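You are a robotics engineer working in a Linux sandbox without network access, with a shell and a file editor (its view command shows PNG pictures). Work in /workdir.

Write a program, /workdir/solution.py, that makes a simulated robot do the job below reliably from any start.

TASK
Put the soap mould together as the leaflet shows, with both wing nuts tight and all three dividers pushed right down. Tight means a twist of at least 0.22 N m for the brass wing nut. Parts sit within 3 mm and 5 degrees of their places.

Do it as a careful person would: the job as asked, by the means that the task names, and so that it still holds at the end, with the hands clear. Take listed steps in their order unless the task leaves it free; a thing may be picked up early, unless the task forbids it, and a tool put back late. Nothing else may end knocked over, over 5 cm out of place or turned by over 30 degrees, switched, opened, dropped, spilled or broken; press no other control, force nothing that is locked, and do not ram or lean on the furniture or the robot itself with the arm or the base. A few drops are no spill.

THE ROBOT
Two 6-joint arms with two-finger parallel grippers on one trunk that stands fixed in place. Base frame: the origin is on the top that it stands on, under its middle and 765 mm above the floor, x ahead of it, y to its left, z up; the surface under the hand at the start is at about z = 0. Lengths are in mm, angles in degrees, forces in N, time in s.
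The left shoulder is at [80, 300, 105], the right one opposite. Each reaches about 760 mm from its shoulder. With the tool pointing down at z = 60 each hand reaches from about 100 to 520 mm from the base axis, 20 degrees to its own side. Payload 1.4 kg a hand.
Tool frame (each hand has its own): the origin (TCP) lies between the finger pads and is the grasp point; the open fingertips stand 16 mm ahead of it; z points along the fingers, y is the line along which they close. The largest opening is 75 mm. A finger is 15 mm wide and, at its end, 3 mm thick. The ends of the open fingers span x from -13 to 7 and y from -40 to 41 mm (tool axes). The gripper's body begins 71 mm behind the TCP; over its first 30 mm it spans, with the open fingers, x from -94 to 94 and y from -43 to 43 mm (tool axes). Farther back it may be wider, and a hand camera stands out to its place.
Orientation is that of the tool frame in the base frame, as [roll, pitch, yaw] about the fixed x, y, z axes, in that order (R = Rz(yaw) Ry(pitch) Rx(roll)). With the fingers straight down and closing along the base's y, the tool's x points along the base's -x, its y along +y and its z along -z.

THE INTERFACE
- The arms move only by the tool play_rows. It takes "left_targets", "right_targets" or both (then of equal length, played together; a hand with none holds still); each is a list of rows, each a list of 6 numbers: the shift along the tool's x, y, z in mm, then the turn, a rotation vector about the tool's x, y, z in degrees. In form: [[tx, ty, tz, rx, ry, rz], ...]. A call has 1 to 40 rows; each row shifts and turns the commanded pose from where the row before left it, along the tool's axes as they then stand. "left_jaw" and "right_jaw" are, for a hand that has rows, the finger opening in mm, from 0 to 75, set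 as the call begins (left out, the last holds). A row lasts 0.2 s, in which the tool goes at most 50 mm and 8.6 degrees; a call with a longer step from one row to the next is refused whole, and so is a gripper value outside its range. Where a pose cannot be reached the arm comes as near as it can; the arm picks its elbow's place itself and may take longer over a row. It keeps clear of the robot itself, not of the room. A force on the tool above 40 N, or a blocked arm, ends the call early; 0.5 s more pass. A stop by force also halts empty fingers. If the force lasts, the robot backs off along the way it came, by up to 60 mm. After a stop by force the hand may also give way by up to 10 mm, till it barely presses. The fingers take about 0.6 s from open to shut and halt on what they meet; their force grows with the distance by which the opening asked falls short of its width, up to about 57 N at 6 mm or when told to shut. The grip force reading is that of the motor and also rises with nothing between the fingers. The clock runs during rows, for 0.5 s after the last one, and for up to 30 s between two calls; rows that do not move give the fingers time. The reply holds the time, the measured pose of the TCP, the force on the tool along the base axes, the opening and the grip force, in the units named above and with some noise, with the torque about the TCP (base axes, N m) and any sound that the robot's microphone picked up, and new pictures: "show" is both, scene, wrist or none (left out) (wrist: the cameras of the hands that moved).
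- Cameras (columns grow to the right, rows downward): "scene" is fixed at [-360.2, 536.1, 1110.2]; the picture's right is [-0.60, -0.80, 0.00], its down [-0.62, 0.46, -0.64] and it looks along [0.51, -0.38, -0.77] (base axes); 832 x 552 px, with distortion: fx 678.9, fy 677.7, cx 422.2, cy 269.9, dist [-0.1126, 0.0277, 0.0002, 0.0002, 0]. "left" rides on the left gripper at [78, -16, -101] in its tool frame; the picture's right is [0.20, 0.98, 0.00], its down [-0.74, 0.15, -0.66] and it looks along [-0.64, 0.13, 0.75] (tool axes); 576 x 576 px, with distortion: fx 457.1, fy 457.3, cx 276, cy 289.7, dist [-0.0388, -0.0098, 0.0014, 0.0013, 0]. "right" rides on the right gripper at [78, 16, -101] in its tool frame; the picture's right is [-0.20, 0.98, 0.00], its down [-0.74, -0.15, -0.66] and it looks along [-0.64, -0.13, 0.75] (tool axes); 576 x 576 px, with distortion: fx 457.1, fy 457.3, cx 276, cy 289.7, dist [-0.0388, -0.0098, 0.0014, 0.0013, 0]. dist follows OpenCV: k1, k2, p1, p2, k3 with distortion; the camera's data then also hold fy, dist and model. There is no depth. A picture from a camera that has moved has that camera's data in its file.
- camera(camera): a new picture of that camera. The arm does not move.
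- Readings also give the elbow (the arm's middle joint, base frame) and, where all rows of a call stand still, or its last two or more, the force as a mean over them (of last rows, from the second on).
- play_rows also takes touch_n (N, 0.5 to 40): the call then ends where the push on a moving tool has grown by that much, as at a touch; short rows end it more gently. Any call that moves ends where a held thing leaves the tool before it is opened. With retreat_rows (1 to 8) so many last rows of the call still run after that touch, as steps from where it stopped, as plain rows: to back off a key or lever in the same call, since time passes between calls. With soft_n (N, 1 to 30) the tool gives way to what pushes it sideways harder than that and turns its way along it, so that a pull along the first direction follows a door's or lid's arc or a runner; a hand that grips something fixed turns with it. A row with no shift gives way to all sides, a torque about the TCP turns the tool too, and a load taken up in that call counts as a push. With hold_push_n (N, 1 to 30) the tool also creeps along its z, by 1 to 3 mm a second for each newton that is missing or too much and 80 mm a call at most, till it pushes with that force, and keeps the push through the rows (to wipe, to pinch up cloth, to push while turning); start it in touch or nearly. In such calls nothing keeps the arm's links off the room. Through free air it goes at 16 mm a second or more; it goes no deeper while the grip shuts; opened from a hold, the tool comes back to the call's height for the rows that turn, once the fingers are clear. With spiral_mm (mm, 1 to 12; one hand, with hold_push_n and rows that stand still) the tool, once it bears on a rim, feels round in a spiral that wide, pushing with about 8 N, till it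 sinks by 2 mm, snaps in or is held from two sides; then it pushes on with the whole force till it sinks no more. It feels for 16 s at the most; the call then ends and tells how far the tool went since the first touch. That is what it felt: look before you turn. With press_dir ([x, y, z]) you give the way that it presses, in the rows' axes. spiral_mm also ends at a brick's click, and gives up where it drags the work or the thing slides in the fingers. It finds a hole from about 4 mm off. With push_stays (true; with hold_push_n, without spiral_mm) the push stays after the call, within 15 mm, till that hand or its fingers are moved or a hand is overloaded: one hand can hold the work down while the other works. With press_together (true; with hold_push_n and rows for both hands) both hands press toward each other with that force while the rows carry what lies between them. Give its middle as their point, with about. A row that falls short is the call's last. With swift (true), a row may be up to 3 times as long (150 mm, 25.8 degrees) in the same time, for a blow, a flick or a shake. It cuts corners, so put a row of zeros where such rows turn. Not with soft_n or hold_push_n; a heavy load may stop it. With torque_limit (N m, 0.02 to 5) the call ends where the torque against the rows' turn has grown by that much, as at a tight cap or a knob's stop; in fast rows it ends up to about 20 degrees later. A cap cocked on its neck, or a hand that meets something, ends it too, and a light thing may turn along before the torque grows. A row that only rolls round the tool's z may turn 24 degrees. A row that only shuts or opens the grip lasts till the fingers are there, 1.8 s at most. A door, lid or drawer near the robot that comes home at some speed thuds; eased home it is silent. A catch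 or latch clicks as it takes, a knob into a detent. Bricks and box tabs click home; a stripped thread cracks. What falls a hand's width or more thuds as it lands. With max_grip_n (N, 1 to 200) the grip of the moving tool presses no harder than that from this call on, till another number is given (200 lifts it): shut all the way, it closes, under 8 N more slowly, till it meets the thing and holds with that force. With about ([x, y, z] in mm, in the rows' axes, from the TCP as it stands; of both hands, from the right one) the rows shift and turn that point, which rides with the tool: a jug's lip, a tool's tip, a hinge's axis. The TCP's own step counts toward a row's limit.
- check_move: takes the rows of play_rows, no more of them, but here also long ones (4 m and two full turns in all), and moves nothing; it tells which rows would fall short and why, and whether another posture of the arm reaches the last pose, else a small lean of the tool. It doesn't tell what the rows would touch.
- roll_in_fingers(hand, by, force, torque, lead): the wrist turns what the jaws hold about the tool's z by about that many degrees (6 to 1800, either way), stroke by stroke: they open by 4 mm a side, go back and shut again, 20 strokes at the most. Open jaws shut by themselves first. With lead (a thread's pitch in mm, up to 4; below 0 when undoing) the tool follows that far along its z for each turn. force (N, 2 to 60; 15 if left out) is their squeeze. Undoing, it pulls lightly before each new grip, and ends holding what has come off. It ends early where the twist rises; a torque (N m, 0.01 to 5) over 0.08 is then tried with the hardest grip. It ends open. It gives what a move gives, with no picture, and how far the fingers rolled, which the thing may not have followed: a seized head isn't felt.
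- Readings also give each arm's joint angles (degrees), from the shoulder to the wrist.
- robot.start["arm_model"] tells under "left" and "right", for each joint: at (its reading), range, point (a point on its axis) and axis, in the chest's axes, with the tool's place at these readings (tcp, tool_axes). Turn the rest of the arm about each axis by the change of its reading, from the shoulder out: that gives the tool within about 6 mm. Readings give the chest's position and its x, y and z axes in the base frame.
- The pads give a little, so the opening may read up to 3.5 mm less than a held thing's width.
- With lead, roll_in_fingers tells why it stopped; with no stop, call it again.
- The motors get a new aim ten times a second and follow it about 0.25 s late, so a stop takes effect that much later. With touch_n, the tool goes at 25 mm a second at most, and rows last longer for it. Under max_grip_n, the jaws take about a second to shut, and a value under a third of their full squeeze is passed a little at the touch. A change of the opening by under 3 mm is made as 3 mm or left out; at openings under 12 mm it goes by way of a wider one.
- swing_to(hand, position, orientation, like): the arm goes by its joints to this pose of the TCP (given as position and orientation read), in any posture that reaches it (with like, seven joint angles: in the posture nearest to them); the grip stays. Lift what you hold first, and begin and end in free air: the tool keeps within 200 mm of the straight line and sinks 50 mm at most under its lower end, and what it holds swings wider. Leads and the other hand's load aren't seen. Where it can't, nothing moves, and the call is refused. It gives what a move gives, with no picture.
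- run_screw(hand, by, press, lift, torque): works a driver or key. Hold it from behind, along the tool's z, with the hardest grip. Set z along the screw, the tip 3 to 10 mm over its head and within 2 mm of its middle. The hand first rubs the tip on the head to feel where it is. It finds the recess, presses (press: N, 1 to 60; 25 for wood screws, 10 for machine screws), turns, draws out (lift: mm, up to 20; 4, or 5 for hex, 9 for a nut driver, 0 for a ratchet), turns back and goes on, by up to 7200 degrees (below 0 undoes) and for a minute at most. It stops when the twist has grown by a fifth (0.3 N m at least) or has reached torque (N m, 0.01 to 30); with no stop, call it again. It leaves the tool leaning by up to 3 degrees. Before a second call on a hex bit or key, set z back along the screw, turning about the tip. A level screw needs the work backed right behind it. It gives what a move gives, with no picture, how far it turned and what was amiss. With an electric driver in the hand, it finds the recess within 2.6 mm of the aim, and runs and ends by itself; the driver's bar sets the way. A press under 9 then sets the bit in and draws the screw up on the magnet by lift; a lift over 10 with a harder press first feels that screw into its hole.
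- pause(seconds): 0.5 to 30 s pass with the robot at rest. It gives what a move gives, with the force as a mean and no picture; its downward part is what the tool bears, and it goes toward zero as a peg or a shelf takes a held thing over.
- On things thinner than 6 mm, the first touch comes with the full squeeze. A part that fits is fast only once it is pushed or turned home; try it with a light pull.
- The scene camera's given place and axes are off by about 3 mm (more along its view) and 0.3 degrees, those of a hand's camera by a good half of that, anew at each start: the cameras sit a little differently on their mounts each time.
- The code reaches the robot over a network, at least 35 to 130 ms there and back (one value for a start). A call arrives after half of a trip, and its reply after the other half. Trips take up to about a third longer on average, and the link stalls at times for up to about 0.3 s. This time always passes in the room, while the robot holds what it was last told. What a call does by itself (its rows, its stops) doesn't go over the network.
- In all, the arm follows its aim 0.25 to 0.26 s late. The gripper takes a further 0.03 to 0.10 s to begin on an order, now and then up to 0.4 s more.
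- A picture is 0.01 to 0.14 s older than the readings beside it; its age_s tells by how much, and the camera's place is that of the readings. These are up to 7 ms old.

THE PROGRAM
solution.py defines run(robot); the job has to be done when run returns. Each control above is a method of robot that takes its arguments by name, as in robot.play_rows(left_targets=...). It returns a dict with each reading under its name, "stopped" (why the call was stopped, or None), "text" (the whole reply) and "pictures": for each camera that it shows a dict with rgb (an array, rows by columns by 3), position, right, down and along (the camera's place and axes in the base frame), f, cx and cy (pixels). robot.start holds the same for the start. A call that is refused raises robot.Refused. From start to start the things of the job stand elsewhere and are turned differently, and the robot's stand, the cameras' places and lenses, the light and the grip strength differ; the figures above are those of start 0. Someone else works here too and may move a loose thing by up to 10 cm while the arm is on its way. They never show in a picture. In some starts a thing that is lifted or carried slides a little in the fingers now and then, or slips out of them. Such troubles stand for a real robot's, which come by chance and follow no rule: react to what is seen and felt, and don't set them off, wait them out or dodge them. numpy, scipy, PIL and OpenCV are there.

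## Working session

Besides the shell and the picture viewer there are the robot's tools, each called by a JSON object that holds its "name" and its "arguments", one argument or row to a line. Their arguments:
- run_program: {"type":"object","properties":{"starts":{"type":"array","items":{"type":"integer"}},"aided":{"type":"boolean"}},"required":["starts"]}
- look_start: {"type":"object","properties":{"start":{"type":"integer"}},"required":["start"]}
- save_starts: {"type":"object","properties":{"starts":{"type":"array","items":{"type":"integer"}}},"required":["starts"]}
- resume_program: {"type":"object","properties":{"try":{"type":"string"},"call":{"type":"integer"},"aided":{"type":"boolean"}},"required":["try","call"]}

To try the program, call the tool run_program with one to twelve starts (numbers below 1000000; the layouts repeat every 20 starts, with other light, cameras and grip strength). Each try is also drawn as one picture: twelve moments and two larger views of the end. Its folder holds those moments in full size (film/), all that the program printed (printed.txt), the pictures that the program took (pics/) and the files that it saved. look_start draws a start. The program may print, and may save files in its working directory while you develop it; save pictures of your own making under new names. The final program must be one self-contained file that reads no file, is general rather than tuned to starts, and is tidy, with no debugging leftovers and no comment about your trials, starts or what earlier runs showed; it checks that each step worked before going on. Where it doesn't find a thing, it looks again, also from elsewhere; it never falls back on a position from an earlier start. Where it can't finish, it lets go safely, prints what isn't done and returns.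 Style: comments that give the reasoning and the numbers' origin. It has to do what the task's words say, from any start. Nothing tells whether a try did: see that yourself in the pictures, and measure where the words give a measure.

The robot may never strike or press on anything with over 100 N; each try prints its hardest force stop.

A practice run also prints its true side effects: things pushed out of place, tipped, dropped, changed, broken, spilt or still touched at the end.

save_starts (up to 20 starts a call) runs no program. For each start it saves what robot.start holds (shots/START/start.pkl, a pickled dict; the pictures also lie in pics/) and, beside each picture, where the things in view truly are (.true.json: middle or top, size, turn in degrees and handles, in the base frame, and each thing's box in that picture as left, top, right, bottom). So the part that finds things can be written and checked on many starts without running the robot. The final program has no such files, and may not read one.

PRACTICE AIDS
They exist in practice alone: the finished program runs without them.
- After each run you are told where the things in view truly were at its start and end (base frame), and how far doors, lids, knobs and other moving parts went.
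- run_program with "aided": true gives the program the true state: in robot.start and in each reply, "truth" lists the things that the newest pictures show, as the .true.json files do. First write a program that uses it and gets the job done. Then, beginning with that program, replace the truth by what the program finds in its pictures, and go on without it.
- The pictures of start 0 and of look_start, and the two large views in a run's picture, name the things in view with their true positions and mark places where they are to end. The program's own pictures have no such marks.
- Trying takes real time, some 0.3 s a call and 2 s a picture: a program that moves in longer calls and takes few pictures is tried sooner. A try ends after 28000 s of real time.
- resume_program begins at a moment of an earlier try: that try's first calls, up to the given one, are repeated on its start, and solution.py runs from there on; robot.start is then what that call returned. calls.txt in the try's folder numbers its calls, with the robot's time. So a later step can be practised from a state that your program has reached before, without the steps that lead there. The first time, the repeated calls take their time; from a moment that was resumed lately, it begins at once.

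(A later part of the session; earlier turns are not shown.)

```bash
cd /workdir && wc -l src/*.py && cat src/60_arm.py
```

```text
     2 src/00_head.py
    99 src/10_geometry.py
    62 src/20_kinematics.py
   221 src/30_shapes.py
   409 src/40_vision.py
   258 src/50_world.py
   360 src/60_arm.py
   218 src/70_grasps.py
   466 src/80_job.py
  2095 total

# ----------------------------------------------------------------------------
# Moving without touching anything
# ----------------------------------------------------------------------------

class Trouble(Exception):
    """A step didn't work out. The job looks again and retries, or gives up."""


class NoWay(Trouble):
    """A move was found to be impossible before it began."""


class Terrain:
    """A map of the heights of the known things. The hands always come from above, so it is enough."""

    CORNER, CELLS = np.array([-260.0, -760.0]), (1040, 1520)      # cells of 1 mm

    def __init__(self, bodies):
        pieces = [apply(b.pose(), p) for b in bodies for p in b.shape.pieces] + MAST[:1]
        self.heights = np.zeros(self.CELLS, np.float32)
        for piece in sorted(pieces, key=lambda p: p[:, 2].max()):
            outline = cv2.convexHull(np.rint((piece[:, :2] - self.CORNER)[:, ::-1] * 16).astype(np.int32))
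            cv2.fillConvexPoly(self.heights, outline, float(piece[:, 2].max()), shift=4)
        self.widened = {0: self.heights}

    def under(self, points, margin=0):
        """The greatest height within margin of each point."""
        if margin not in self.widened:
            self.widened[margin] = cv2.dilate(self.heights, np.ones((2 * margin + 1,) * 2, np.uint8))
        i, j = np.moveaxis(np.clip(points[..., :2] - self.CORNER + 0.5, 0, np.array(self.CELLS) - 1).astype(int), -1, 0)
        return self.widened[margin][i, j]

    def hits(self, points, margin, above=None):
        return (points[..., 2] < self.under(points, margin) + (margin if above is None else above)).any(-1)


def outline_points(pieces, step):
    """Corners of the pieces, and points along their edges."""
    ends = np.array([e[:2] for p in pieces for e in hull_edges(ConvexHull(p))])
    points = [np.linspace(a, b, int(norm(b - a) / step) + 2) for a, b in ends]
    return np.unique(np.vstack(points).round(1), axis=0)


# The pads' front edge stands at x = 7, says the brief: a little ahead of the finger that the camera sees.
FINGER_POINTS = np.vstack([outline_points(FINGER[:3], 7), outline_points(FINGER[3:], 22), box([7], (0.3, 3), (16, 8, 0))])
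PALM_POINTS = np.vstack([box(np.linspace(-94, 8, 6), np.linspace(-45, 45, 5), [-69]), outline_points(PALM[1:], 60)])
CAMERA_POINTS = {side: outline_points(camera_pieces(side), 25) for side in (1, -1)}


def hand_points(side, opening):
    finger = FINGER_POINTS + (0, opening / 2, 0)
    return np.vstack([finger, finger * (1, -1, 1), PALM_POINTS, CAMERA_POINTS[side]])


def hand_balls(side, tool, opening, load=()):
    """Balls that cover a hand, its camera, and the points of what it holds (tool axes)."""
    y = opening / 2 + 8
    balls = [(-44, 0, -170, 45), (-44, 0, -115, 42), (85, -16 * side, -110, 33), (30, 0, -123, 25)]
    balls += [(x, s * (y + dy), z, r) for s in (-1, 1)
              for x, dy, z, r in ((-4, -5, 3, 17), (-18, 0, -26, 28), (-15, 6, -65, 30), (-65, 6, -68, 33))]
    balls = np.array(balls + [(*point, 12) for point in load])
    return apply(tool, balls[:, :3]), balls[:, 3]


def gap_between(these, those):
    (a, radii), (b, others) = these, those
    squares = (a * a).sum(-1)[..., None] + (b * b).sum(-1)[..., None, :] - 2 * a @ np.swapaxes(b, -1, -2)
    return (np.sqrt(np.abs(squares)) - radii[:, None] - others).min((-1, -2))


MAST_BALLS = (np.vstack([np.linspace((0, 0, 60), (-162, 0, 545), 12), [(-125, 0, 625)]]), np.r_[48, [32] * 11, 115])


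class Arm:
    """Moves one arm. All poses given to it are true ones; it turns them into the robot's own readings."""

    PARKED = np.array([-5.0, 2, 78, 75, 90, 0])     # high over its own board, with the hand drawn in

    def __init__(self, robot, world, name):
        self.robot, self.world, self.name = robot, world, name
        self.limb, self.side = world.limbs[name], world.limbs[name].side
        self.other = None
        self.aim = self.limb.read       # where the present command would bring the free arm to rest, as read
        self.jaw = self.limb.opening
        self.load, self.grip = None, 0.0    # what it holds, and the opening at which it took that
        self.refused = np.zeros((0, 6))
        self.random = np.random.default_rng(1)

    def pose(self):
        return self.limb.tool.pose()

    def call(self, control, **arguments):
        reply = getattr(self.robot, control)(**arguments)
        for limb in self.world.limbs.values():
            limb.note(reply)
        return reply

    def play(self, aims, jaw=None, **options):
        """Plays rows through these poses (as read), and tells why it was stopped, if it was."""
        if jaw is not None and jaw != self.jaw:
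            self.jaw = options[self.name + "_jaw"] = float(np.clip(jaw, 0, 75))
        aims = np.array(aims)
        for i in range(0, len(aims), 40):
            some = aims[i:i + 40]
            rows = to_vector(inverse(np.concatenate([[self.aim], some[:-1]])) @ some)
            reply = self.call("play_rows", **{self.name + "_targets": rows.tolist()}, **options)
            self.aim = self.limb.read if reply["stopped"] else some[-1]
            self.check_grip()
            self.other.check_grip()
            if reply["stopped"]:
                return reply["stopped"]
            # No press of this program leaves the tool that far behind: the robot didn't follow.
            if apart(self.aim, self.limb.read)[0] > 22:
                self.refused = np.vstack([self.refused, np.nan_to_num(solve_joints(self.side, self.aim))])
                self.aim = self.limb.read
                raise Trouble(f"the {self.name} arm fell short")
        return None

    def check_grip(self):
        """The thinnest part holds the fingers 3 mm apart, so they close by more than half of that if it slips out."""
        part = self.load
        if part and self.limb.opening < self.grip - 1.8:
            part.place(None, part.pose(), np.zeros(6))
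            part.known, self.load = False, None
            raise Trouble(f"the {part.kind} slipped from the fingers")

    def as_read(self, poses):
        q = self.limb.solve(poses)
        if (joint_margin(q) < -0.5).any():
            raise NoWay(f"the {self.name} arm can't reach there")
        return chain(self.side, q)[-1]

    def steps(self, goal, step=25.0, angle=6.0):
        """Poses on the straight way from the present aim to a true pose."""
        goal = self.as_read(goal)
        distance, turned = apart(self.aim, goal)
        count = int(max(distance / step, turned / angle)) + 1
        return between(self.aim, goal, np.arange(1, count + 1) / count)

    def learn_rest(self):
        """In free air: friction leaves the arm about 1 mm off at random, sag more steadily; take half of it in."""
        distance, turned = apart(self.aim, self.limb.read)
        self.aim = between(self.aim, self.limb.read, 0.5 if distance < 3 and turned < 1 else 0.85)

    def go(self, goal, within=None, step=15.0, jaw=None):
        """Goes straight to a pose through free air; with `within`, tries until it is that near (mm)."""
        for _ in range(4 if within else 1):
            stopped = self.play(self.steps(goal, step), jaw)
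            if stopped:
                raise Trouble(f"the {self.name} arm was stopped: {stopped}")
            self.learn_rest()
            distance, turned = apart(goal, self.pose())
            if within is None or (distance < within and turned < within / 2):
                break

    def set_jaw(self, opening):
        self.play([self.aim], opening)

    def load_points(self, count):
        if not self.load:
            return np.array([[0, 0, -60.0]])
        points = self.load.shape.points
        return apply(self.load.relative(), points[::len(points) // count + 1])

    def balls(self, q, opening=None):
        """Balls that cover the links, and balls that cover the hand with its load."""
        frames = self.limb.frames(q)
        opening = max(self.limb.opening, self.jaw) if opening is None else opening
        return arm_balls(frames), hand_balls(self.side, frames[-1], opening, self.load_points(24))

    def own_gap(self, q, opening=None):
        """The room that the hand has from its own arm (but for the last links), and either from the camera's mast."""
        (centres, radii), hand = self.balls(q, opening)
        return np.minimum.reduce([gap_between(hand, (centres[..., :-5, :], radii[:-5])),
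                                  gap_between(hand, MAST_BALLS), gap_between((centres, radii), MAST_BALLS)])

    def load_gap(self, q):
        """The same for the thing in the hand, which the robot doesn't know of."""
        frames, points = self.limb.frames(q), self.load_points(24)
        (centres, radii), load = arm_balls(frames), (apply(frames[-1], points), np.full(len(points), 8.0))
        return np.minimum(gap_between(load, (centres[..., :-5, :], radii[:-5])), gap_between(load, MAST_BALLS))

    def shuns(self, q):
        """Whether postures are like one that the robot would not go to."""
        return (np.abs(q[..., None, :] - self.refused).max(-1) < 7).any(-1)

    def gap_to_other(self, q):
        others = self.other.balls(self.other.limb.joints.q)
        return np.minimum.reduce([gap_between(a, b) for a in self.balls(q) for b in others])

    def crowding(self, q, terrain, opening, alone=False):
        """For postures: 0 with ample room, 1 where it gets close to something, 2 where it may touch.

        With `alone`, the other arm is left out, for it can be sent away.
        """
        frames = self.limb.frames(q)
        points = apply(frames[-1], np.vstack([hand_points(self.side, opening), self.load_points(250)]))
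        centres, radii = arm_balls(frames)
        links = (centres[..., 6:, 2] - radii[6:] - terrain.under(centres[..., 6:, :], 45)).min(-1)
        gap = np.minimum.reduce([4 + 0.7 * self.own_gap(q, opening), self.load_gap(q), links,
                                 self.gap_to_other(q) - 8 + 1000 * alone])
        return np.where(terrain.hits(points, 5) | (gap < 4) | self.shuns(q), 2, terrain.hits(points, 18) | (gap < 20))

    def terrain(self, without=None):
        carried = (self.load, self.other.load, without)
        return Terrain([b for b in self.world.known() if b not in carried])

    def along(self, corners, step, angle):
        """Postures along straight joint moves through the corners, at most that far apart."""
        path = [corners[0]]
        for a, b in zip(corners, corners[1:]):
            tools = chain(self.side, np.linspace(a, b, 9))[-1]
            distances, angles = apart(tools[:-1], tools[1:])
            count = int(8 * max(distances.max() / step, angles.max() / angle)) + 1
            path += list(np.linspace(a, b, count + 1)[1:])

    def route(self, goal, opening):
        """The shortest of some ways to a posture, with room to spare; the detours lift the hand at either end."""
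        start, terrain = self.limb.joints.q, self.terrain()

        def lifted(q, degrees, level):
            return np.clip(q + degrees * np.array([0, -1, 0, level, 0, 0]), LOWER + 3, UPPER - 3)

        ways = [[start, goal]]
        ways += [[start, lifted(start, a, level), lifted(goal, b, level), goal]
                 for a, b in ((5, 5), (12, 12), (0, 14), (14, 0), (22, 22), (34, 34)) for level in (1, 0)]
        for _ in range(50):
            a, b, c = self.random.uniform(0, 30, 3)
            middle = lifted((start + goal) / 2 + self.random.normal(0, (15, 8, 15, 15, 15, 30)), c + 10, 0.5)
            ways.append([start, lifted(start + self.random.normal(0, 2, 6), a, 1), middle, lifted(goal, b, 1), goal])
        best = (np.inf, None)
        for number, corners in enumerate(ways):
            path = self.along(corners, 9, 3)
            if len(path) >= best[0] or (number > 12 and best[1] is not None):
                continue
            crowding = self.crowding(path, terrain, opening)
            # It may have to begin in a tight spot, so the first steps are only made costly.
            cost = len(path) + 8 * (crowding ** 2).sum()
            if cost < best[0] and not (crowding[3:] == 2).any() and not self.short_rows(path):
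                best = (cost, corners)
        return best[1]

    def short_rows(self, path):
        """Asks the robot about the way through these postures: the numbers of the rows that it wouldn't follow."""
        aims = chain(self.side, path[np.linspace(0, len(path) - 1, min(len(path), 40)).astype(int)])[-1]
        rows = to_vector(inverse(np.concatenate([[self.aim], aims[:-1]])) @ aims)
        text = self.robot.check_move(**{self.name + "_targets": rows.tolist()})["text"]
        return [int(n) for n in re.findall(r"\d+", text.partition("fall short")[2].partition("(")[0])]

    def require(self, q):
        """Makes sure that the arm can take a posture at all, and sends the other arm out of the way."""
        if joint_margin(q) < 0:
            raise NoWay(f"the {self.name} arm can't reach there")
        way = np.linspace(self.limb.joints.q, q, 13)[1:]
        if self.gap_to_other(way).min() < 30 and not self.other.load and not np.array_equal(q, self.PARKED):
            with contextlib.suppress(NoWay):
                self.other.park()
        if self.own_gap(q) < 60 and len(way) in self.short_rows(way):
            self.refused = np.vstack([self.refused, q])
            raise NoWay(f"the {self.name} arm would come too near the robot")

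    def travel(self, q, jaw=None):
        """Goes to a posture by a free way."""
        self.require(q)
        opening = self.limb.opening if self.load else max(self.limb.opening, self.jaw if jaw is None else jaw)
        corners = self.route(q, opening)
        if corners is None and not (self.other.parked() or self.other.load or np.array_equal(q, self.PARKED)):
            self.other.park()
            corners = self.route(q, opening)
        if corners is None:
            self.refused = np.vstack([self.refused, q])
            raise NoWay(f"the {self.name} arm finds no free way")
        # Well under the rows' limits: gentle enough that the soft arm stays on its path.
        aims = chain(self.side, self.along(corners, 28, 7)[1:])[-1]
        stopped = self.play(aims, jaw)
        if stopped:
            raise Trouble(f"the {self.name} arm was stopped: {stopped}")
        self.learn_rest()

    def parked(self):
        return np.abs(self.limb.joints.q - self.PARKED).max() < 4

    def park(self):
        if not self.parked():
            self.refused = self.refused[np.abs(self.refused - self.PARKED).max(1) > 7]
            self.travel(self.PARKED)

    def back_off(self):
        """After trouble: lets go of anything but its load, and rises until it is clear of all things."""
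        if not self.load:
            self.set_jaw(min(self.limb.opening + 10, 75) if self.jaw < 1 else self.jaw)
        terrain, points = self.terrain(), np.vstack([hand_points(self.side, self.limb.opening), self.load_points(250)])
        with contextlib.suppress(NoWay):
            for _ in range(5):
                if terrain.hits(apply(self.pose(), points), 10):
                    self.go(shift(z=20) @ self.pose(), step=7)

    def snap(self, watch=()):
        """Takes a picture with this hand's camera and corrects the estimate by it."""
        self.picture = self.robot.camera(camera=self.name)["pictures"][self.name]
        return self.world.see(self.world.view(self.name, self.picture), watch)

    def viewpoint(self, target, bodies=(), distance=220.0, unlike=(), keep_off=()):
        """A posture from which the camera sees the bodies well, with the target point between the open fingers.

        It differs from the ways of looking in `unlike`, and leaves the other arm room for the postures keep_off.
        """
        yaw, pitch, far = grid(np.arange(-180, 180, 15.0), (-15, 0, 12, 25, 40, 55), distance * np.array([0.85, 1, 1.2, 1.45]))
        turns, mount = turn(Z, yaw) @ turn(Y, -pitch) @ DOWN, self.limb.camera.relative()
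        # 12 degrees off the camera's axis, away from the gripper's body.
        ahead = apply(mount, far[:, None] * unit(np.array([0, -0.22, 1])))
        tools = shift(*(target - (turns[:, :3, :3] @ ahead[..., None])[..., 0]).T) @ turns
        q = self.limb.solve(tools)
        good = np.flatnonzero(joint_margin(q) > 4)
        good = good[self.crowding(q[good], self.terrain(), 75, alone=not keep_off and not self.other.load) == 0]
        for posture in keep_off:
            gaps = [gap_between(a, b) for a in self.balls(q[good], 75) for b in self.other.balls(posture)]
            good = good[np.minimum.reduce(gaps) > 25]
        if not len(good):
            return None
        tools, q, far = tools[good], q[good], far[good]
        ways = unit(target - (tools @ mount)[:, :3, 3])
        merit = (distance / np.maximum(far, distance)) ** 1.5 * np.exp(-norm(q - self.limb.joints.q, axis=1) / 500)
        for way in unlike:
            merit *= 1 - 0.9 * np.exp(-(norm(ways - way, axis=1) / 0.5) ** 2)
        if not bodies:
            return q[np.argmax(merit * ways[:, 2] ** 2)]
        best, known, lens = (0, None), self.world.known(), self.limb.lens
        for _ in range(14):
            i = np.argmax(merit)
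            camera = tools[i] @ mount
            lens.block(*robot_outline(self.limb, self.other.limb, camera, tools[i], 75))
            c = Contour(lens, camera, bodies, known)
            # What counts is the body that shows least, and then the first one.
            shown = np.bincount(c.owner, c.weights, len(bodies))
            best = max(best, (merit[i] * shown[0] * min(shown.min(), 40), q[i]), key=lambda b: b[0])
            merit = np.where(norm(ways - ways[i], axis=1) < 0.25, 0, merit)
            if not merit.any():
                break
        return best[1]

    def look_at(self, target, bodies, distance, unlike=(), keep_off=()):
        """Takes a picture from such a viewpoint, watching the first body. Returns the verdicts, or None if it can't."""
        for _ in range(3):
            q = self.viewpoint(target, bodies, distance, unlike, keep_off)
            if q is None:
                break
            try:
                self.travel(q, 75)
            except NoWay:
                dev("  no way to a viewpoint", self.name, q)  # dev
                continue
            return self.snap(bodies[:1])
        return None

    def line_of_sight(self, target):
        return unit(target - self.limb.camera.pose()[:3, 3])
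```

```bash
cd /workdir && cat src/70_grasps.py
```

```text
# ----------------------------------------------------------------------------
# Choosing how to take a part and where to put it
# ----------------------------------------------------------------------------

class Grasps:
    """Ways to hold one kind of part across one width: tool poses in the part's frame, with their costs."""

    def __init__(self, width, poses, costs, kind=None, slack=0):
        self.width, self.poses, self.costs, self.slack = width, poses, costs, slack
        if kind:
            # Only the pads may touch the part.
            points = np.vstack([hand_points(1, width + 6), CAMERA_POINTS[-1]])
            room = np.where(points[:, 2] > -40, 1.5, 8.0)
            fits = np.array([(SHAPES[kind].depth(apply(T, points)) < -room).all() for T in poses])
            self.poses, self.costs = poses[fits], costs[fits]


def pinch(x, z):
    """From a point between the pads (tool axes) to the tool, when it points down."""
    return DOWN @ shift(-x, 0, -z)


def face_grasps(kind, thickness, height, offsets, depths):
    """By a plate's two faces, from its upper edge; the hand may lean in the plate's plane to gain reach."""
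    x, depth, flip, lean = grid(offsets, depths, (0, 180), np.arange(-40, 41, 5.0))
    poses = shift(x, 0, height - depth) @ turn(Z, flip) @ turn(Y, lean) @ pinch(-2, 9)
    return Grasps(thickness, poses, (lean / 20) ** 2 + np.abs(x) / 15 + (max(depths) - depth) / 4, kind)


def lug_grasps():
    """An end by the sides of its lug: then the hand can lean across the plate."""
    y, flip, lean = grid((-20, -28), (90, 270), np.arange(-45, 46, 5.0))
    poses = shift(0, y, 49) @ turn(Z, flip) @ turn(Y, lean) @ pinch(-2, 9)
    return Grasps(29.5, poses, 1 + (lean / 20) ** 2 + (y < -25) * 0.5, "end")


def wing_grasps():
    """A nut by its wing tips, from any side. Lying, they are only 5 mm up, so the pads' very ends must do."""
    pads = np.array([(-1, 7, 0), (-1, 12.4, 1), (3, 13.6, 2), (-4.5, 13.3, 2)])
    i, flip, lean = grid(range(len(pads)), (90, 270), np.r_[-130:-79:10, -76:-39:4, -30:31:10, 40:77:4, 80:131:10])
    poses = shift(z=WING_TIP[1]) @ turn(X, lean) @ turn(Z, flip) @ pinch(pads[i, 0], pads[i, 1])
    return Grasps(2 * WING_TIP[0], poses, pads[i, 2] + np.abs(lean) / 40, "nut")


def boss_grasps():
    """A lying nut by the faces of its boss, with one finger between the wings; only to shift it."""
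    tilt, flip, lean = grid((-NUT_LYING, -90, 90, NUT_LYING), (0, 180), np.arange(-30, 31, 10.0))
    level = shift(z=6.5) @ turn(X, tilt)
    return Grasps(16.0, level @ turn(Z, flip) @ turn(Y, lean) @ pinch(-2, 12), 4 + (lean / 20) ** 2, slack=4)


GRASPS = {
    "side": [face_grasps("side", 12, 60, (0, -20, 20), [14])],
    "end": [face_grasps("end", 12, 56, (-28, 28, -36, 36), [12]), lug_grasps()],
    "long": [face_grasps("long", 4, 68, (0, -12, 12), [12])],
    "short": [face_grasps("short", 4, 68, (-17, 17, -23, 23), (2, 6, 10))],
    "nut": [wing_grasps(), boss_grasps()],
}
LIFT = 40.0                             # the open fingers then clear the part's top by 15 mm
# How high above its seat a part can first meet something, and how much higher it is brought in.
ENTRY = {"side": 4.0, "end": 56.0, "long": 56.0, "short": 68.0, "nut": STUD_TOP - WALL_TOP - NUT_BITES}
HOVER = 12.0
# The heights at which it has to find a way in: groove, half-lap and stud, ribs, between the sides, half-lap.
GATES = {"side": [4.0], "end": [28.0], "long": [55.0], "short": [56.0, 34.0], "nut": [ENTRY["nut"]]}
TAKE_GAP, LEAVE_GAP = 18.0, 9.0         # by how much the fingers are wider than the part


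def awkwardness(arm, terrain, places, grasps, gap, moves):
    """For each place of a part and each grasp: a cost, infinite where the hand can't be there.

    moves are further poses of the part for each place, which the arm must reach too.
    """
    costs = np.full((len(places), len(grasps.poses)), np.inf)
    opening = min(grasps.width + gap, 75)
    hand = hand_points(arm.side, opening)
    # The cheap tests come first: the lean, the surface that the part is on, the joints' ranges.
    rims = hand[ConvexHull(hand).vertices]
    up = places[:, None, None, 2] @ grasps.poses
    lowest = (up[..., 0, :3] @ rims.T).min(-1) + up[..., 0, 3]
    i, j = np.nonzero((up[..., 0, 2] < -np.cos(56 * RAD)) & (lowest > 0.3))
    margin = np.full(len(i), np.inf)
    for poses in moves + [places]:
        q = arm.limb.solve(poses[i] @ grasps.poses[j])
        margin = np.minimum(margin, joint_margin(q))
        # The estimate of the arm may yet change by a degree or two.
        i, j, q, margin = (a[(margin > 2.5) & ~arm.shuns(q)] for a in (i, j, q, margin))
    for k in range(0, len(i), 1500):
        some = slice(k, k + 1500)
        tools = places[i[some]] @ grasps.poses[j[some]]
        points = apply(tools.astype(np.float32), hand.astype(np.float32))
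        gaps = arm.own_gap(q[some], opening)
        cost = (1.5 * terrain.hits(points, 4, 1.5) + 0.7 * terrain.hits(points, 8, 3) + (9 - margin[some]).clip(0) ** 2 / 12
                + (tilt_of(tools @ DOWN) / 35) ** 2 + ((30 - gaps).clip(0) / 9) ** 2)
        costs[i[some], j[some]] = np.where(terrain.hits(points, 2, 0.3) | (gaps < 3), np.inf, cost)
    return costs


def resting_places(terrain, part):
    """Free spots to put a part down between two grasps.

    Returns its poses, what each costs, and the number of the pose in which it ends up.
    """
    shape, nut = part.shape, part.kind == "nut"
    if part.kind not in ("nut", "end", "side"):
        return np.zeros((0, 4, 4)), np.zeros(0), np.zeros(0, int)      # dividers are too thin to stand
    x, y = grid(np.arange(110, 420, 10.0), np.arange(-400, 400, 10.0))
    spots = np.c_[x, y, 0 * x]
    spots[:, 2] = terrain.under(spots)
    ring = circle(0, 0, 0, 28, 16)
    level = np.abs(terrain.under(spots[:, None] + ring) - spots[:, 2:]).max(1) < 1
    room = sum(terrain.under(spots, margin) < spots[:, 2] + 21 for margin in (30, 45, 60, 80, 100))
    usable = level & (spots[:, 2] < BOARD_TOP + 2) & (room > 1)
    # Roomy ones, spread out, and best where both arms reach.
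    merit = np.where(usable, room - np.abs(y) / 100 - np.abs(x - 200) / 150, -np.inf)
    chosen = []
    while len(chosen) < (14 if nut else 7) and np.isfinite(merit.max()):
        chosen.append(np.argmax(merit))
        merit[norm(spots - spots[chosen[-1]], axis=1) < 60] = -np.inf
    # A nut let go leaning rights itself from up to 42 degrees, for its weight sits low in the boss.
    leans = np.array([0, -20, 20, -29, 29, -NUT_LYING, NUT_LYING] if nut else [0], float)
    spot, yaw, lean = grid(np.array(chosen, int), np.arange(0, 360 if part.kind == "end" else 180, 20.0), leans)
    turns = turn(Z, yaw) @ turn(X, lean)
    poses = shift(*spots[spot].T) @ shift(z=-apply(turns, shape.corners)[..., 2].min(1)) @ turns
    blocked = terrain.hits(apply(poses, shape.points[::4]), 12, -1.0)
    rights = np.abs(lean) < 45
    ends_up = np.where(rights, np.arange(len(poses)) // len(leans) * len(leans), np.arange(len(poses)))
    return poses, np.where(blocked, np.inf, rights * (lean / 15) ** 2), ends_up


class Carry:
    """One pick and place: which arm, with which grasp, to which pose; seat is None for a stop on the way."""

    def __init__(self, arm, grasps, number, place, seat, cost):
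        self.arm, self.width, self.slack, self.grasp = arm, grasps.width, grasps.slack, grasps.poses[number]
        self.place, self.seat, self.cost = place, seat, cost


class Plan:
    """The cheapest ways to bring a part to one of the seats (poses on the base).

    Where no grasp does for both ends of the way, the part is put down in between, up to three times.
    """

    HOP = 12.0      # one more carry is worse than any but a very awkward grasp

    def __init__(self, arms, world, part, seats):
        self.world, self.part, self.seats = world, part, seats
        self.options = [(arm, grasps) for arm in arms for grasps in GRASPS[part.kind]]
        self.terrain = arms[0].terrain(without=part)
        self.goals = world.base.pose() @ seats
        self.places, self.extra, self.ends_up = resting_places(self.terrain, part)
        self.onward = None

    def seating(self, arm, grasps):
        """Costs of putting the part on each seat with each grasp."""
        moves = [shift(z=max(ENTRY[self.part.kind] + HOVER, LIFT)) @ self.goals]
        return awkwardness(arm, self.terrain, self.goals, grasps, LEAVE_GAP, moves)

    def stopping(self, arm, grasps):
        return awkwardness(arm, self.terrain, self.places, grasps, TAKE_GAP, [shift(z=LIFT) @ self.places])

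    def with_stops(self, seating, stopping):
        """Costs of leaving the part on each seat, and then at each resting place with all that must follow."""
        return np.vstack([seating, stopping + (self.onward[self.ends_up] + self.extra + self.HOP)[:, None]])

    def look_ahead(self):
        """Works out, for each resting place, what the rest of the way costs from there."""
        self.stops = [self.stopping(*option) for option in self.options]
        seatings = costs = [self.seating(*option) for option in self.options]
        for _ in range(3):
            self.onward = np.min([(stop + grasps.costs + cost.min(0)).min(1)
                                  for stop, cost, (_, grasps) in zip(self.stops, costs, self.options)], 0)
            costs = [self.with_stops(*pair) for pair in zip(seatings, self.stops)]
        self.costs = costs

    def cheapest(self, options, totals):
        k = int(np.argmin([t.min() for t in totals]))
        i, number = np.unravel_index(np.argmin(totals[k]), totals[k].shape)
        place = np.concatenate([self.goals, self.places])[i]
        return Carry(*options[k], number, place, self.seats[i] if i < len(self.seats) else None, totals[k].min())

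    def from_rest(self):
        """The next carry of the part from where it is; its cost is infinite if there is none."""
        here = self.part.pose()[None]
        above = [shift(z=lift_of(self.world, self.part)) @ here]
        takes = [awkwardness(arm, self.terrain, here, g, TAKE_GAP, above)[0] + g.costs for arm, g in self.options]
        carry = self.cheapest(self.options, [take + self.seating(*o) for take, o in zip(takes, self.options)])
        if carry.cost > self.HOP and len(self.places) and np.isfinite(np.concatenate(takes)).any():
            self.look_ahead()
            carry = self.cheapest(self.options, [take + cost for take, cost in zip(takes, self.costs)])
        return carry

    def from_hand(self, arm):
        """Where to put the part, as it now sits in that hand."""
        option = (arm, Grasps(arm.limb.opening + 1, inverse(self.part.relative())[None], np.zeros(1)))
        seating = self.seating(*option)
        if seating.min() > self.HOP and len(self.places):
            if self.onward is None:
                self.look_ahead()
            seating = self.with_stops(seating, self.stopping(*option))
        return self.cheapest([option], [seating])


def lift_of(world, part):
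    """How far a part has to rise to be free: out of the mould, or out of a rack (15 mm high)."""
    return ENTRY[part.kind] + HOVER if part.parent is world.base and part.kind != "side" else LIFT


def seats_of(kind):
    """For each place of that kind of part, the poses on the base in which it sits right."""
    half = turn(Z, np.array([0.0, 180.0]))
    return {"side": [shift(0, s * GROOVE_Y, GROOVE_FLOOR) @ half for s in (-1, 1)],
            "end": [shift(s * NOTCH_X, 0, BASE_TOP) @ turn(Z, np.array([90.0 * s])) for s in (-1, 1)],
            "nut": [shift(s * STUD_X, 0, WALL_TOP + NUT_BITES) @ turn(Z, np.arange(0, 360, 20.0)) for s in (-1, 1)],
            "long": [shift(0, 0, BASE_TOP) @ half],
            "short": [shift(s * SLOT_X, 0, BASE_TOP) @ turn(Z, 90) @ half for s in (-1, 1)]}[kind]
```

```bash
cd /workdir && sed -n 1,330p src/80_job.py
```

```text
# ----------------------------------------------------------------------------
# The job
# ----------------------------------------------------------------------------

class Descent:
    """Lowers a held part onto a pose, which `target` tells anew after each picture.

    Friction leaves the soft joints a few millimetres off their aim, by much the same
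    each time that they go the same way; so the aim is offset by what the readings show.
    """

    def __init__(self, arm, target):
        self.arm, self.part, self.target = arm, arm.load, target
        self.offset = np.zeros(6)

    def tool(self, height, offset=(0,) * 6):
        return self.target() @ shift(z=height) @ to_pose(offset) @ inverse(self.part.relative())

    def error(self):
        return to_vector(inverse(self.target()) @ self.part.pose())

    def height(self):
        return self.error()[2]

    def move(self, height, step=3.0):
        stopped = self.arm.play(self.arm.steps(self.tool(height, self.offset), step))
        dev("   move", height, self.error(), self.arm.limb.force, self.offset)  # dev
        if stopped:
            raise Trouble(f"the {self.arm.name} arm was stopped: {stopped}")

    def learn(self, gain):
        limit = np.array([4, 4, 0, 1, 1, 1])
        self.offset = np.clip(self.offset - gain * self.error(), -limit, limit)

    def near(self, height):
        """Comes down to just over a height, in steps from which it learns."""
        for above, gain in ((7.0, 0.8), (3.5, 0.6), (0.5, 0.5)):
            if self.height() > height + above + 2.5:
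                self.move(height + above, 5 if above > 5 else 2)
                self.learn(gain)


class Screwing:
    """Screws down a nut that sits on its stud: half a turn by the wing tips, let go, swing back, and so on."""

    TWIST = 0.33        # N m: half as much again as asked, for the readings scatter by 0.04
    OPEN = 66.0         # the fingers pass the wings by 10 mm

    def __init__(self, arms, world, nut):
        self.world, self.nut = world, nut
        self.arm = min(arms, key=lambda arm: norm(foot(arm.side)[:3, 3] - nut.middle()))
        self.stud = shift(np.copysign(STUD_X, nut.relative()[0, 3]), 0, WALL_TOP)
        self.rise = 0.0     # what the arm needs on top of a height to come to it
        self.yaws = self.choose_arc()

    def state(self):
        """The nut's turn, and its height over the lug."""
        T = inverse(self.stud) @ self.nut.relative()
        return yaw_of(T), np.clip(T[2, 3], 0, NUT_BITES)

    def tool(self, yaw, height):
        return self.world.base.pose() @ self.stud @ shift(z=height) @ turn(Z, yaw) @ self.grasp

    def reached(self, yaw):
        """The turn (near that one) and the height at which the hand is."""
        T = inverse(self.tool(yaw, 0) @ inverse(self.grasp)) @ self.arm.pose() @ inverse(self.grasp)
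        return yaw + yaw_of(T), T[2, 3]

    def choose_arc(self):
        """Picks the hand's lean, and 195 degrees of turn, that leave the joints and the robot's body most room."""
        arm, yaws, best = self.arm, np.arange(0, 560, 5.0), (-np.inf,)
        for lean in (0, -7, 7, -14, 14, -21, 21):
            # With the wing tips 10 mm ahead of the TCP, the fingertips stay 6 mm or more over the lug.
            self.grasp = shift(z=WING_TIP[1]) @ turn(X, lean) @ turn(Z, 90) @ pinch(-1, 10)
            q = arm.limb.solve(self.tool(yaws, NUT_BITES))
            room = np.minimum(joint_margin(q), np.nan_to_num(arm.own_gap(q, self.OPEN)) / 4) - 20 * arm.shuns(q)
            room = np.lib.stride_tricks.sliding_window_view(room, 40).min(1)
            first = np.argmax(room)
            best = max(best, (min(room[first], 12) - abs(lean) / 7, self.grasp, yaws[first:first + 40]), key=lambda b: b[0])
        dev("arc", best[0], tilt_of(best[1] @ DOWN), best[2][0])  # dev
        self.grasp = best[1]
        return best[2]

    def arc(self, start, end, height, rate):
        yaws = np.linspace(start, end, int(abs(end - start) / rate) + 2)[1:]
        return list(self.arm.as_read(self.tool(yaws, height + self.rise)))

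    def come_down(self):
        """Lowers the open hand round the nut, at the turn where the arm reaches highest."""
        arm = self.arm
        q = arm.limb.solve(self.tool(self.yaws, LIFT))
        best = np.argmax(np.minimum(joint_margin(q), np.nan_to_num(arm.own_gap(q)) / 4).clip(max=10) + self.yaws / 200)
        arm.travel(q[best], self.OPEN)
        arm.snap([self.nut])
        arm.go(self.tool(self.yaws[best], self.state()[1]), step=6)
        return self.yaws[best]

    def swing(self, yaw, height):
        """Opens the hand and turns it round the nut; the still rows give the fingers time."""
        self.arm.play([self.arm.aim] * 4 + self.arc(self.here, yaw, height, 15), self.OPEN, swift=True)
        self.here = yaw

    def regrip(self, look):
        arm, (yaw, height) = self.arm, self.state()
        self.swing(self.yaws[0] + 12 + (yaw - self.yaws[0] - 12) % 180, height)
        self.rise += 0.6 * (height - self.reached(self.here)[1])
        if look:
            self.world.base.loosen(sigmas(1, 0, 0, 0.3))
            arm.snap([self.nut])
        arm.set_jaw(0)
        if abs(arm.limb.opening + 1 - 2 * WING_TIP[0]) > 2.5:
            raise Trouble("the fingers miss the nut's wings")

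    def stroke(self, degrees, **options):
        """Turns the nut on, and returns whether the twist stopped that, and the twist that is read then."""
        arm, (_, height), end = self.arm, self.state(), max(self.here - degrees, self.yaws[0])
        # Aiming 2 mm low presses with about 4 N: the thread catches, and the mould stays down.
        stopped = arm.play(self.arc(self.here, end, height - 2, 8.2) + self.arc(end, end, height - 2, 1) * 2, **options)
        yaw = self.reached((self.here + end) / 2)[0]
        height -= PITCH * (self.here - yaw) / 360
        dev("  stroke", self.here - yaw, self.reached(yaw)[1], height, arm.limb.opening, arm.limb.force, arm.limb.torque[2])  # dev
        self.nut.place(self.world.base, self.stud @ shift(z=height) @ turn(Z, yaw), sigmas(0.4, 0.5, 0.5, 2))
        self.here = yaw if stopped else end
        return stopped, arm.limb.torque[2]

    def run(self):
        entry = self.here = self.come_down()
        idle, twists = [], []
        # 12 half turns bring it down, and the thread may take two more to catch.
        for number in range(22):
            self.regrip(look=number % 3 == 2)
            if not twists:
                stopped, reading = self.stroke(200, torque_limit=self.TWIST)
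                if stopped or (idle and reading > np.median(idle) + 0.15):
                    twists.append(self.TWIST / 2)
                else:
                    idle.append(reading)
            # Once seated, the twist grows by about 0.004 N m a degree. The last turn is made in steps,
            # and measured against the readings while it ran freely, which are the joints' friction.
            while twists and self.here > self.yaws[0] + 1 and np.mean(twists[-3:]) < self.TWIST:
                reading = self.stroke(np.clip((self.TWIST - twists[-1]) / 0.008, 3, 40))[1]
                twists.append(reading - (np.median(idle) if idle else 0.1))
            if twists and np.mean(twists[-3:]) >= self.TWIST:
                break
        else:
            raise Trouble("the nut doesn't get tight")
        self.swing(entry, 2)
        self.arm.go(self.tool(entry, LIFT), step=8)
        self.arm.snap([self.nut])
        dev("tight", np.mean(twists[-3:]), self.state())  # dev


class Job:
    # Where the boards, the base and the leaflet are looked for first: x, y, and the usual turn.
    AREAS = {"right board": ((200, 440), (-380, -80), 0), "left board": ((200, 480), (180, 480), 0),
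             "base": ((200, 380), (-100, 220), 90), "leaflet": ((470, 680), (-120, 240), 90)}

    def __init__(self, robot):
        self.robot, self.world = robot, World(robot.start)
        self.left, self.right = self.arms = [Arm(robot, self.world, name) for name in ("left", "right")]
        self.left.other, self.right.other = self.right, self.left

    def find(self, view, body):
        xs, ys, yaw = self.AREAS[body.kind]
        x, y = grid(np.arange(*xs, 7.0), np.arange(*ys, 7.0))
        verdict = self.world.locate(view, body, turn(Z, yaw + np.arange(-20, 21, 4.0)), np.c_[x, y, 0 * x],
                                    sigmas(6, 0.3, 0.05, 2.5), tries=5)
        for b in self.world.bodies:
            b.known |= b.rides_on(body)
        dev("find", body.kind, to_vector(body.pose()), verdict)  # dev
        return verdict

    def park(self):
        """Parks both arms; one that is hemmed in by the other goes second."""
        for arm in self.arms + self.arms[:1]:
            with contextlib.suppress(NoWay):
                arm.park()

    def overview(self):
        return self.robot.camera(camera="scene")["pictures"]["scene"]

    def survey(self):
        world, pictures = self.world, self.robot.start["pictures"]
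        view = world.view("scene", pictures["scene"])
        for body in (world.right_board, world.left_board, world.base, world.leaflet):
            self.find(view, body)
        world.see(view)
        for arm in self.arms:
            world.see(world.view(arm.name, pictures[arm.name]))
        for arm in self.arms:
            arm.park()
            arm.snap()
        world.see(world.view("scene", self.overview()))
        for arm, board in ((self.left, world.left_board), (self.right, world.right_board)):
            arm.look_at(world.base.middle(), [world.base], 300)
            arm.look_at(board.middle(), [board], 260)
        # The nuts lie loose; the search for them begins at the free end of their board.
        for nut in world.of("nut"):
            nut.place(None, world.right_board.pose() @ shift(-100, 30, BOARD_TOP), np.zeros(6))

    def visit(self, body, place, unlike=()):
        """Looks closely at a place with the nearer free hand. Returns that arm and the verdicts, or two None."""
        distance = np.clip(140 + body.shape.radius, 170, 280) if body.known or body.kind == "nut" else 270
        for arm in sorted(self.arms, key=lambda arm: -arm.side * place[1]):
            verdict = None if arm.load else arm.look_at(place, [body] * body.known, distance, unlike)
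            if verdict is not None:
                return arm, verdict
        return None, None

    def confirm(self, body, unlike=()):
        """Whether a close look, or else a second one from another side, bears out where a thing is thought to be."""
        for _ in range(2):
            arm, verdict = self.visit(body, body.middle(), unlike)
            if arm is None:
                return not body.suspect
            if verdict[body][1] > self.world.FITS + 0.07:
                return True
            unlike = [*unlike, arm.line_of_sight(body.middle())]
        return False

    def examine(self, body, place):
        """Whether a lost thing turns up near a place. What shows at the picture's rim is looked at again, squarely."""
        world, first = self.world, place
        for again in (False, True):
            arm, _ = self.visit(body, place)
            if not (arm and world.find(arm.name, arm.picture, body, place)):
                break
            if again or norm(body.middle() - place) < 40:
                body.known = True
                world.see(world.view(arm.name, arm.picture), [body])
                if self.confirm(body, [arm.line_of_sight(body.middle())]):
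                    dev("found", body.kind, body.middle(), tilt_of(body.pose()))  # dev
                    return True
                break
            place = body.middle()
        body.known = False
        body.place(None, shift(*(first - body.shape.middle)), np.zeros(6))
        return False

    def search(self, body):
        """Finds a thing anew: where the overview hints at it, where it was last, and then all over the table."""
        last = body.middle() * (1, 1, 0) + (0, 0, 20)
        body.known, body.seat = False, None
        self.park()
        self.world.find("scene", self.overview(), body, last)
        x, y = grid((130, 280, 430), np.arange(-450, 451, 150.0))
        raster = sorted(np.c_[x, y, 0 * x + 20], key=lambda place: norm(place - last))
        if not any(self.examine(body, place) for place in [body.middle(), last, *raster, last]):
            raise Trouble(f"the {body.kind} is lost")

    def review(self):
        """Makes sure of every thing that is missing or that a picture has cast doubt on."""
        for body in self.world.bodies:
            if body is not self.world.leaflet and body not in (self.left.load, self.right.load):
                if not body.known or (body.suspect and not self.confirm(body)):
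                    self.search(body)
                body.suspect = False

    def expect(self, arm, body):
        """Takes a picture, which must show the thing where it is thought to be."""
        if arm.snap([body])[body][1] < self.world.FITS:
            body.suspect = True
            raise Trouble(f"the {body.kind} isn't where it was")

    def take(self, part, carry):
        arm, world, lift = carry.arm, self.world, lift_of(self.world, part)
        grasp = lambda: part.pose() @ carry.grasp
        arm.require(arm.limb.solve(grasp()))
        arm.travel(arm.limb.solve(shift(z=LIFT) @ grasp()), min(carry.width + TAKE_GAP, 75))
        if part.kind == "nut":
            part.loosen((0.5, 2, 2, 15, 4, 3), part.relative() @ shift(z=11))
        self.expect(arm, part)
        arm.go(shift(z=12) @ grasp(), step=8)
        self.expect(arm, part)
        arm.go(grasp(), 1.5, step=4)
        off = to_vector(inverse(grasp()) @ arm.pose())
        arm.set_jaw(0)
        dev("gripped", off, arm.limb.opening)  # dev
        if abs(arm.limb.opening + 1.2 - carry.width) > 2.4 + carry.slack:
            raise Trouble(f"the grip on the {part.kind} is {arm.limb.opening} mm wide")
        # The pads centre the part, and square it up if it has flat faces.
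        flat = part.kind != "nut"
        off *= (1, 0, 1, 0, 1, 0) if flat else (1, 0, 1, 1, 1, 1)
        if part.parent:
            part.parent.loosen(sigmas(0.7, 0, 0, 0.3))
        part.place(arm.limb.tool, inverse(carry.grasp @ to_pose(off)), np.zeros(6))
        part.loosen((1.2, 0.4, 1.2, 0.8, 1.2, 0.8) if flat else (1.5, 0.4, 1.5, 4, 10, 4), shift())
        arm.load, arm.grip = part, arm.limb.opening
        arm.go(shift(z=lift) @ arm.pose(), step=8)
        arm.snap([part])

    def hover(self, arm, seat):
        """Brings the part over its seat, with the other hand watching if it can. Returns the arms that see it."""
        part = arm.load
        descent = Descent(arm, lambda: self.world.base.pose() @ seat)
        entry = ENTRY[part.kind]
        arm.require(arm.limb.solve(descent.tool(0)))
        arm.travel(arm.limb.solve(descent.tool(entry + HOVER)))
        part.loosen((3, 0.1, 3, 0.2, 4, 0.2), shift())
        arm.snap([part])
        target = descent.target()[:3, 3] + (0, 0, entry)
        watched = arm.other.look_at(target, [part, self.world.base], 200 if part.kind == "nut" else 240,
                                    [arm.line_of_sight(target)], [arm.limb.solve(descent.tool(0))]) is not None
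        if self.world.base.suspect:
            raise Trouble("the base isn't where it was")
        dev("hover", descent.error(), "in hand", to_vector(part.relative()))  # dev
        return descent, [arm, arm.other][:1 + watched]

    def look(self, eyes, part):
        for arm in eyes:
            arm.snap([part])

    def insert(self, arm, seat):
        part, world = arm.load, self.world
        descent, eyes = self.hover(arm, seat)
        checkpoint(self, "hover", arm=arm, seat=seat)  # dev
        gates, pecks = list(GATES[part.kind]), 0
        while True:
            if gates:
                descent.near(gates[0])
            goal = max(gates.pop(0) - 8 if gates else descent.height() - 14, -6)
            descent.move(goal)
            height = descent.height()
            if height > 1.0 and height < goal + 5:
                continue
            if height < 3.5:
                world.base.loosen(sigmas(0.5, 0, 0, 0.2))
                part.loosen((0.7, 0.3, 0.7, 0.5, 1, 0.5), shift())
                self.look(eyes[::-1], part)
```

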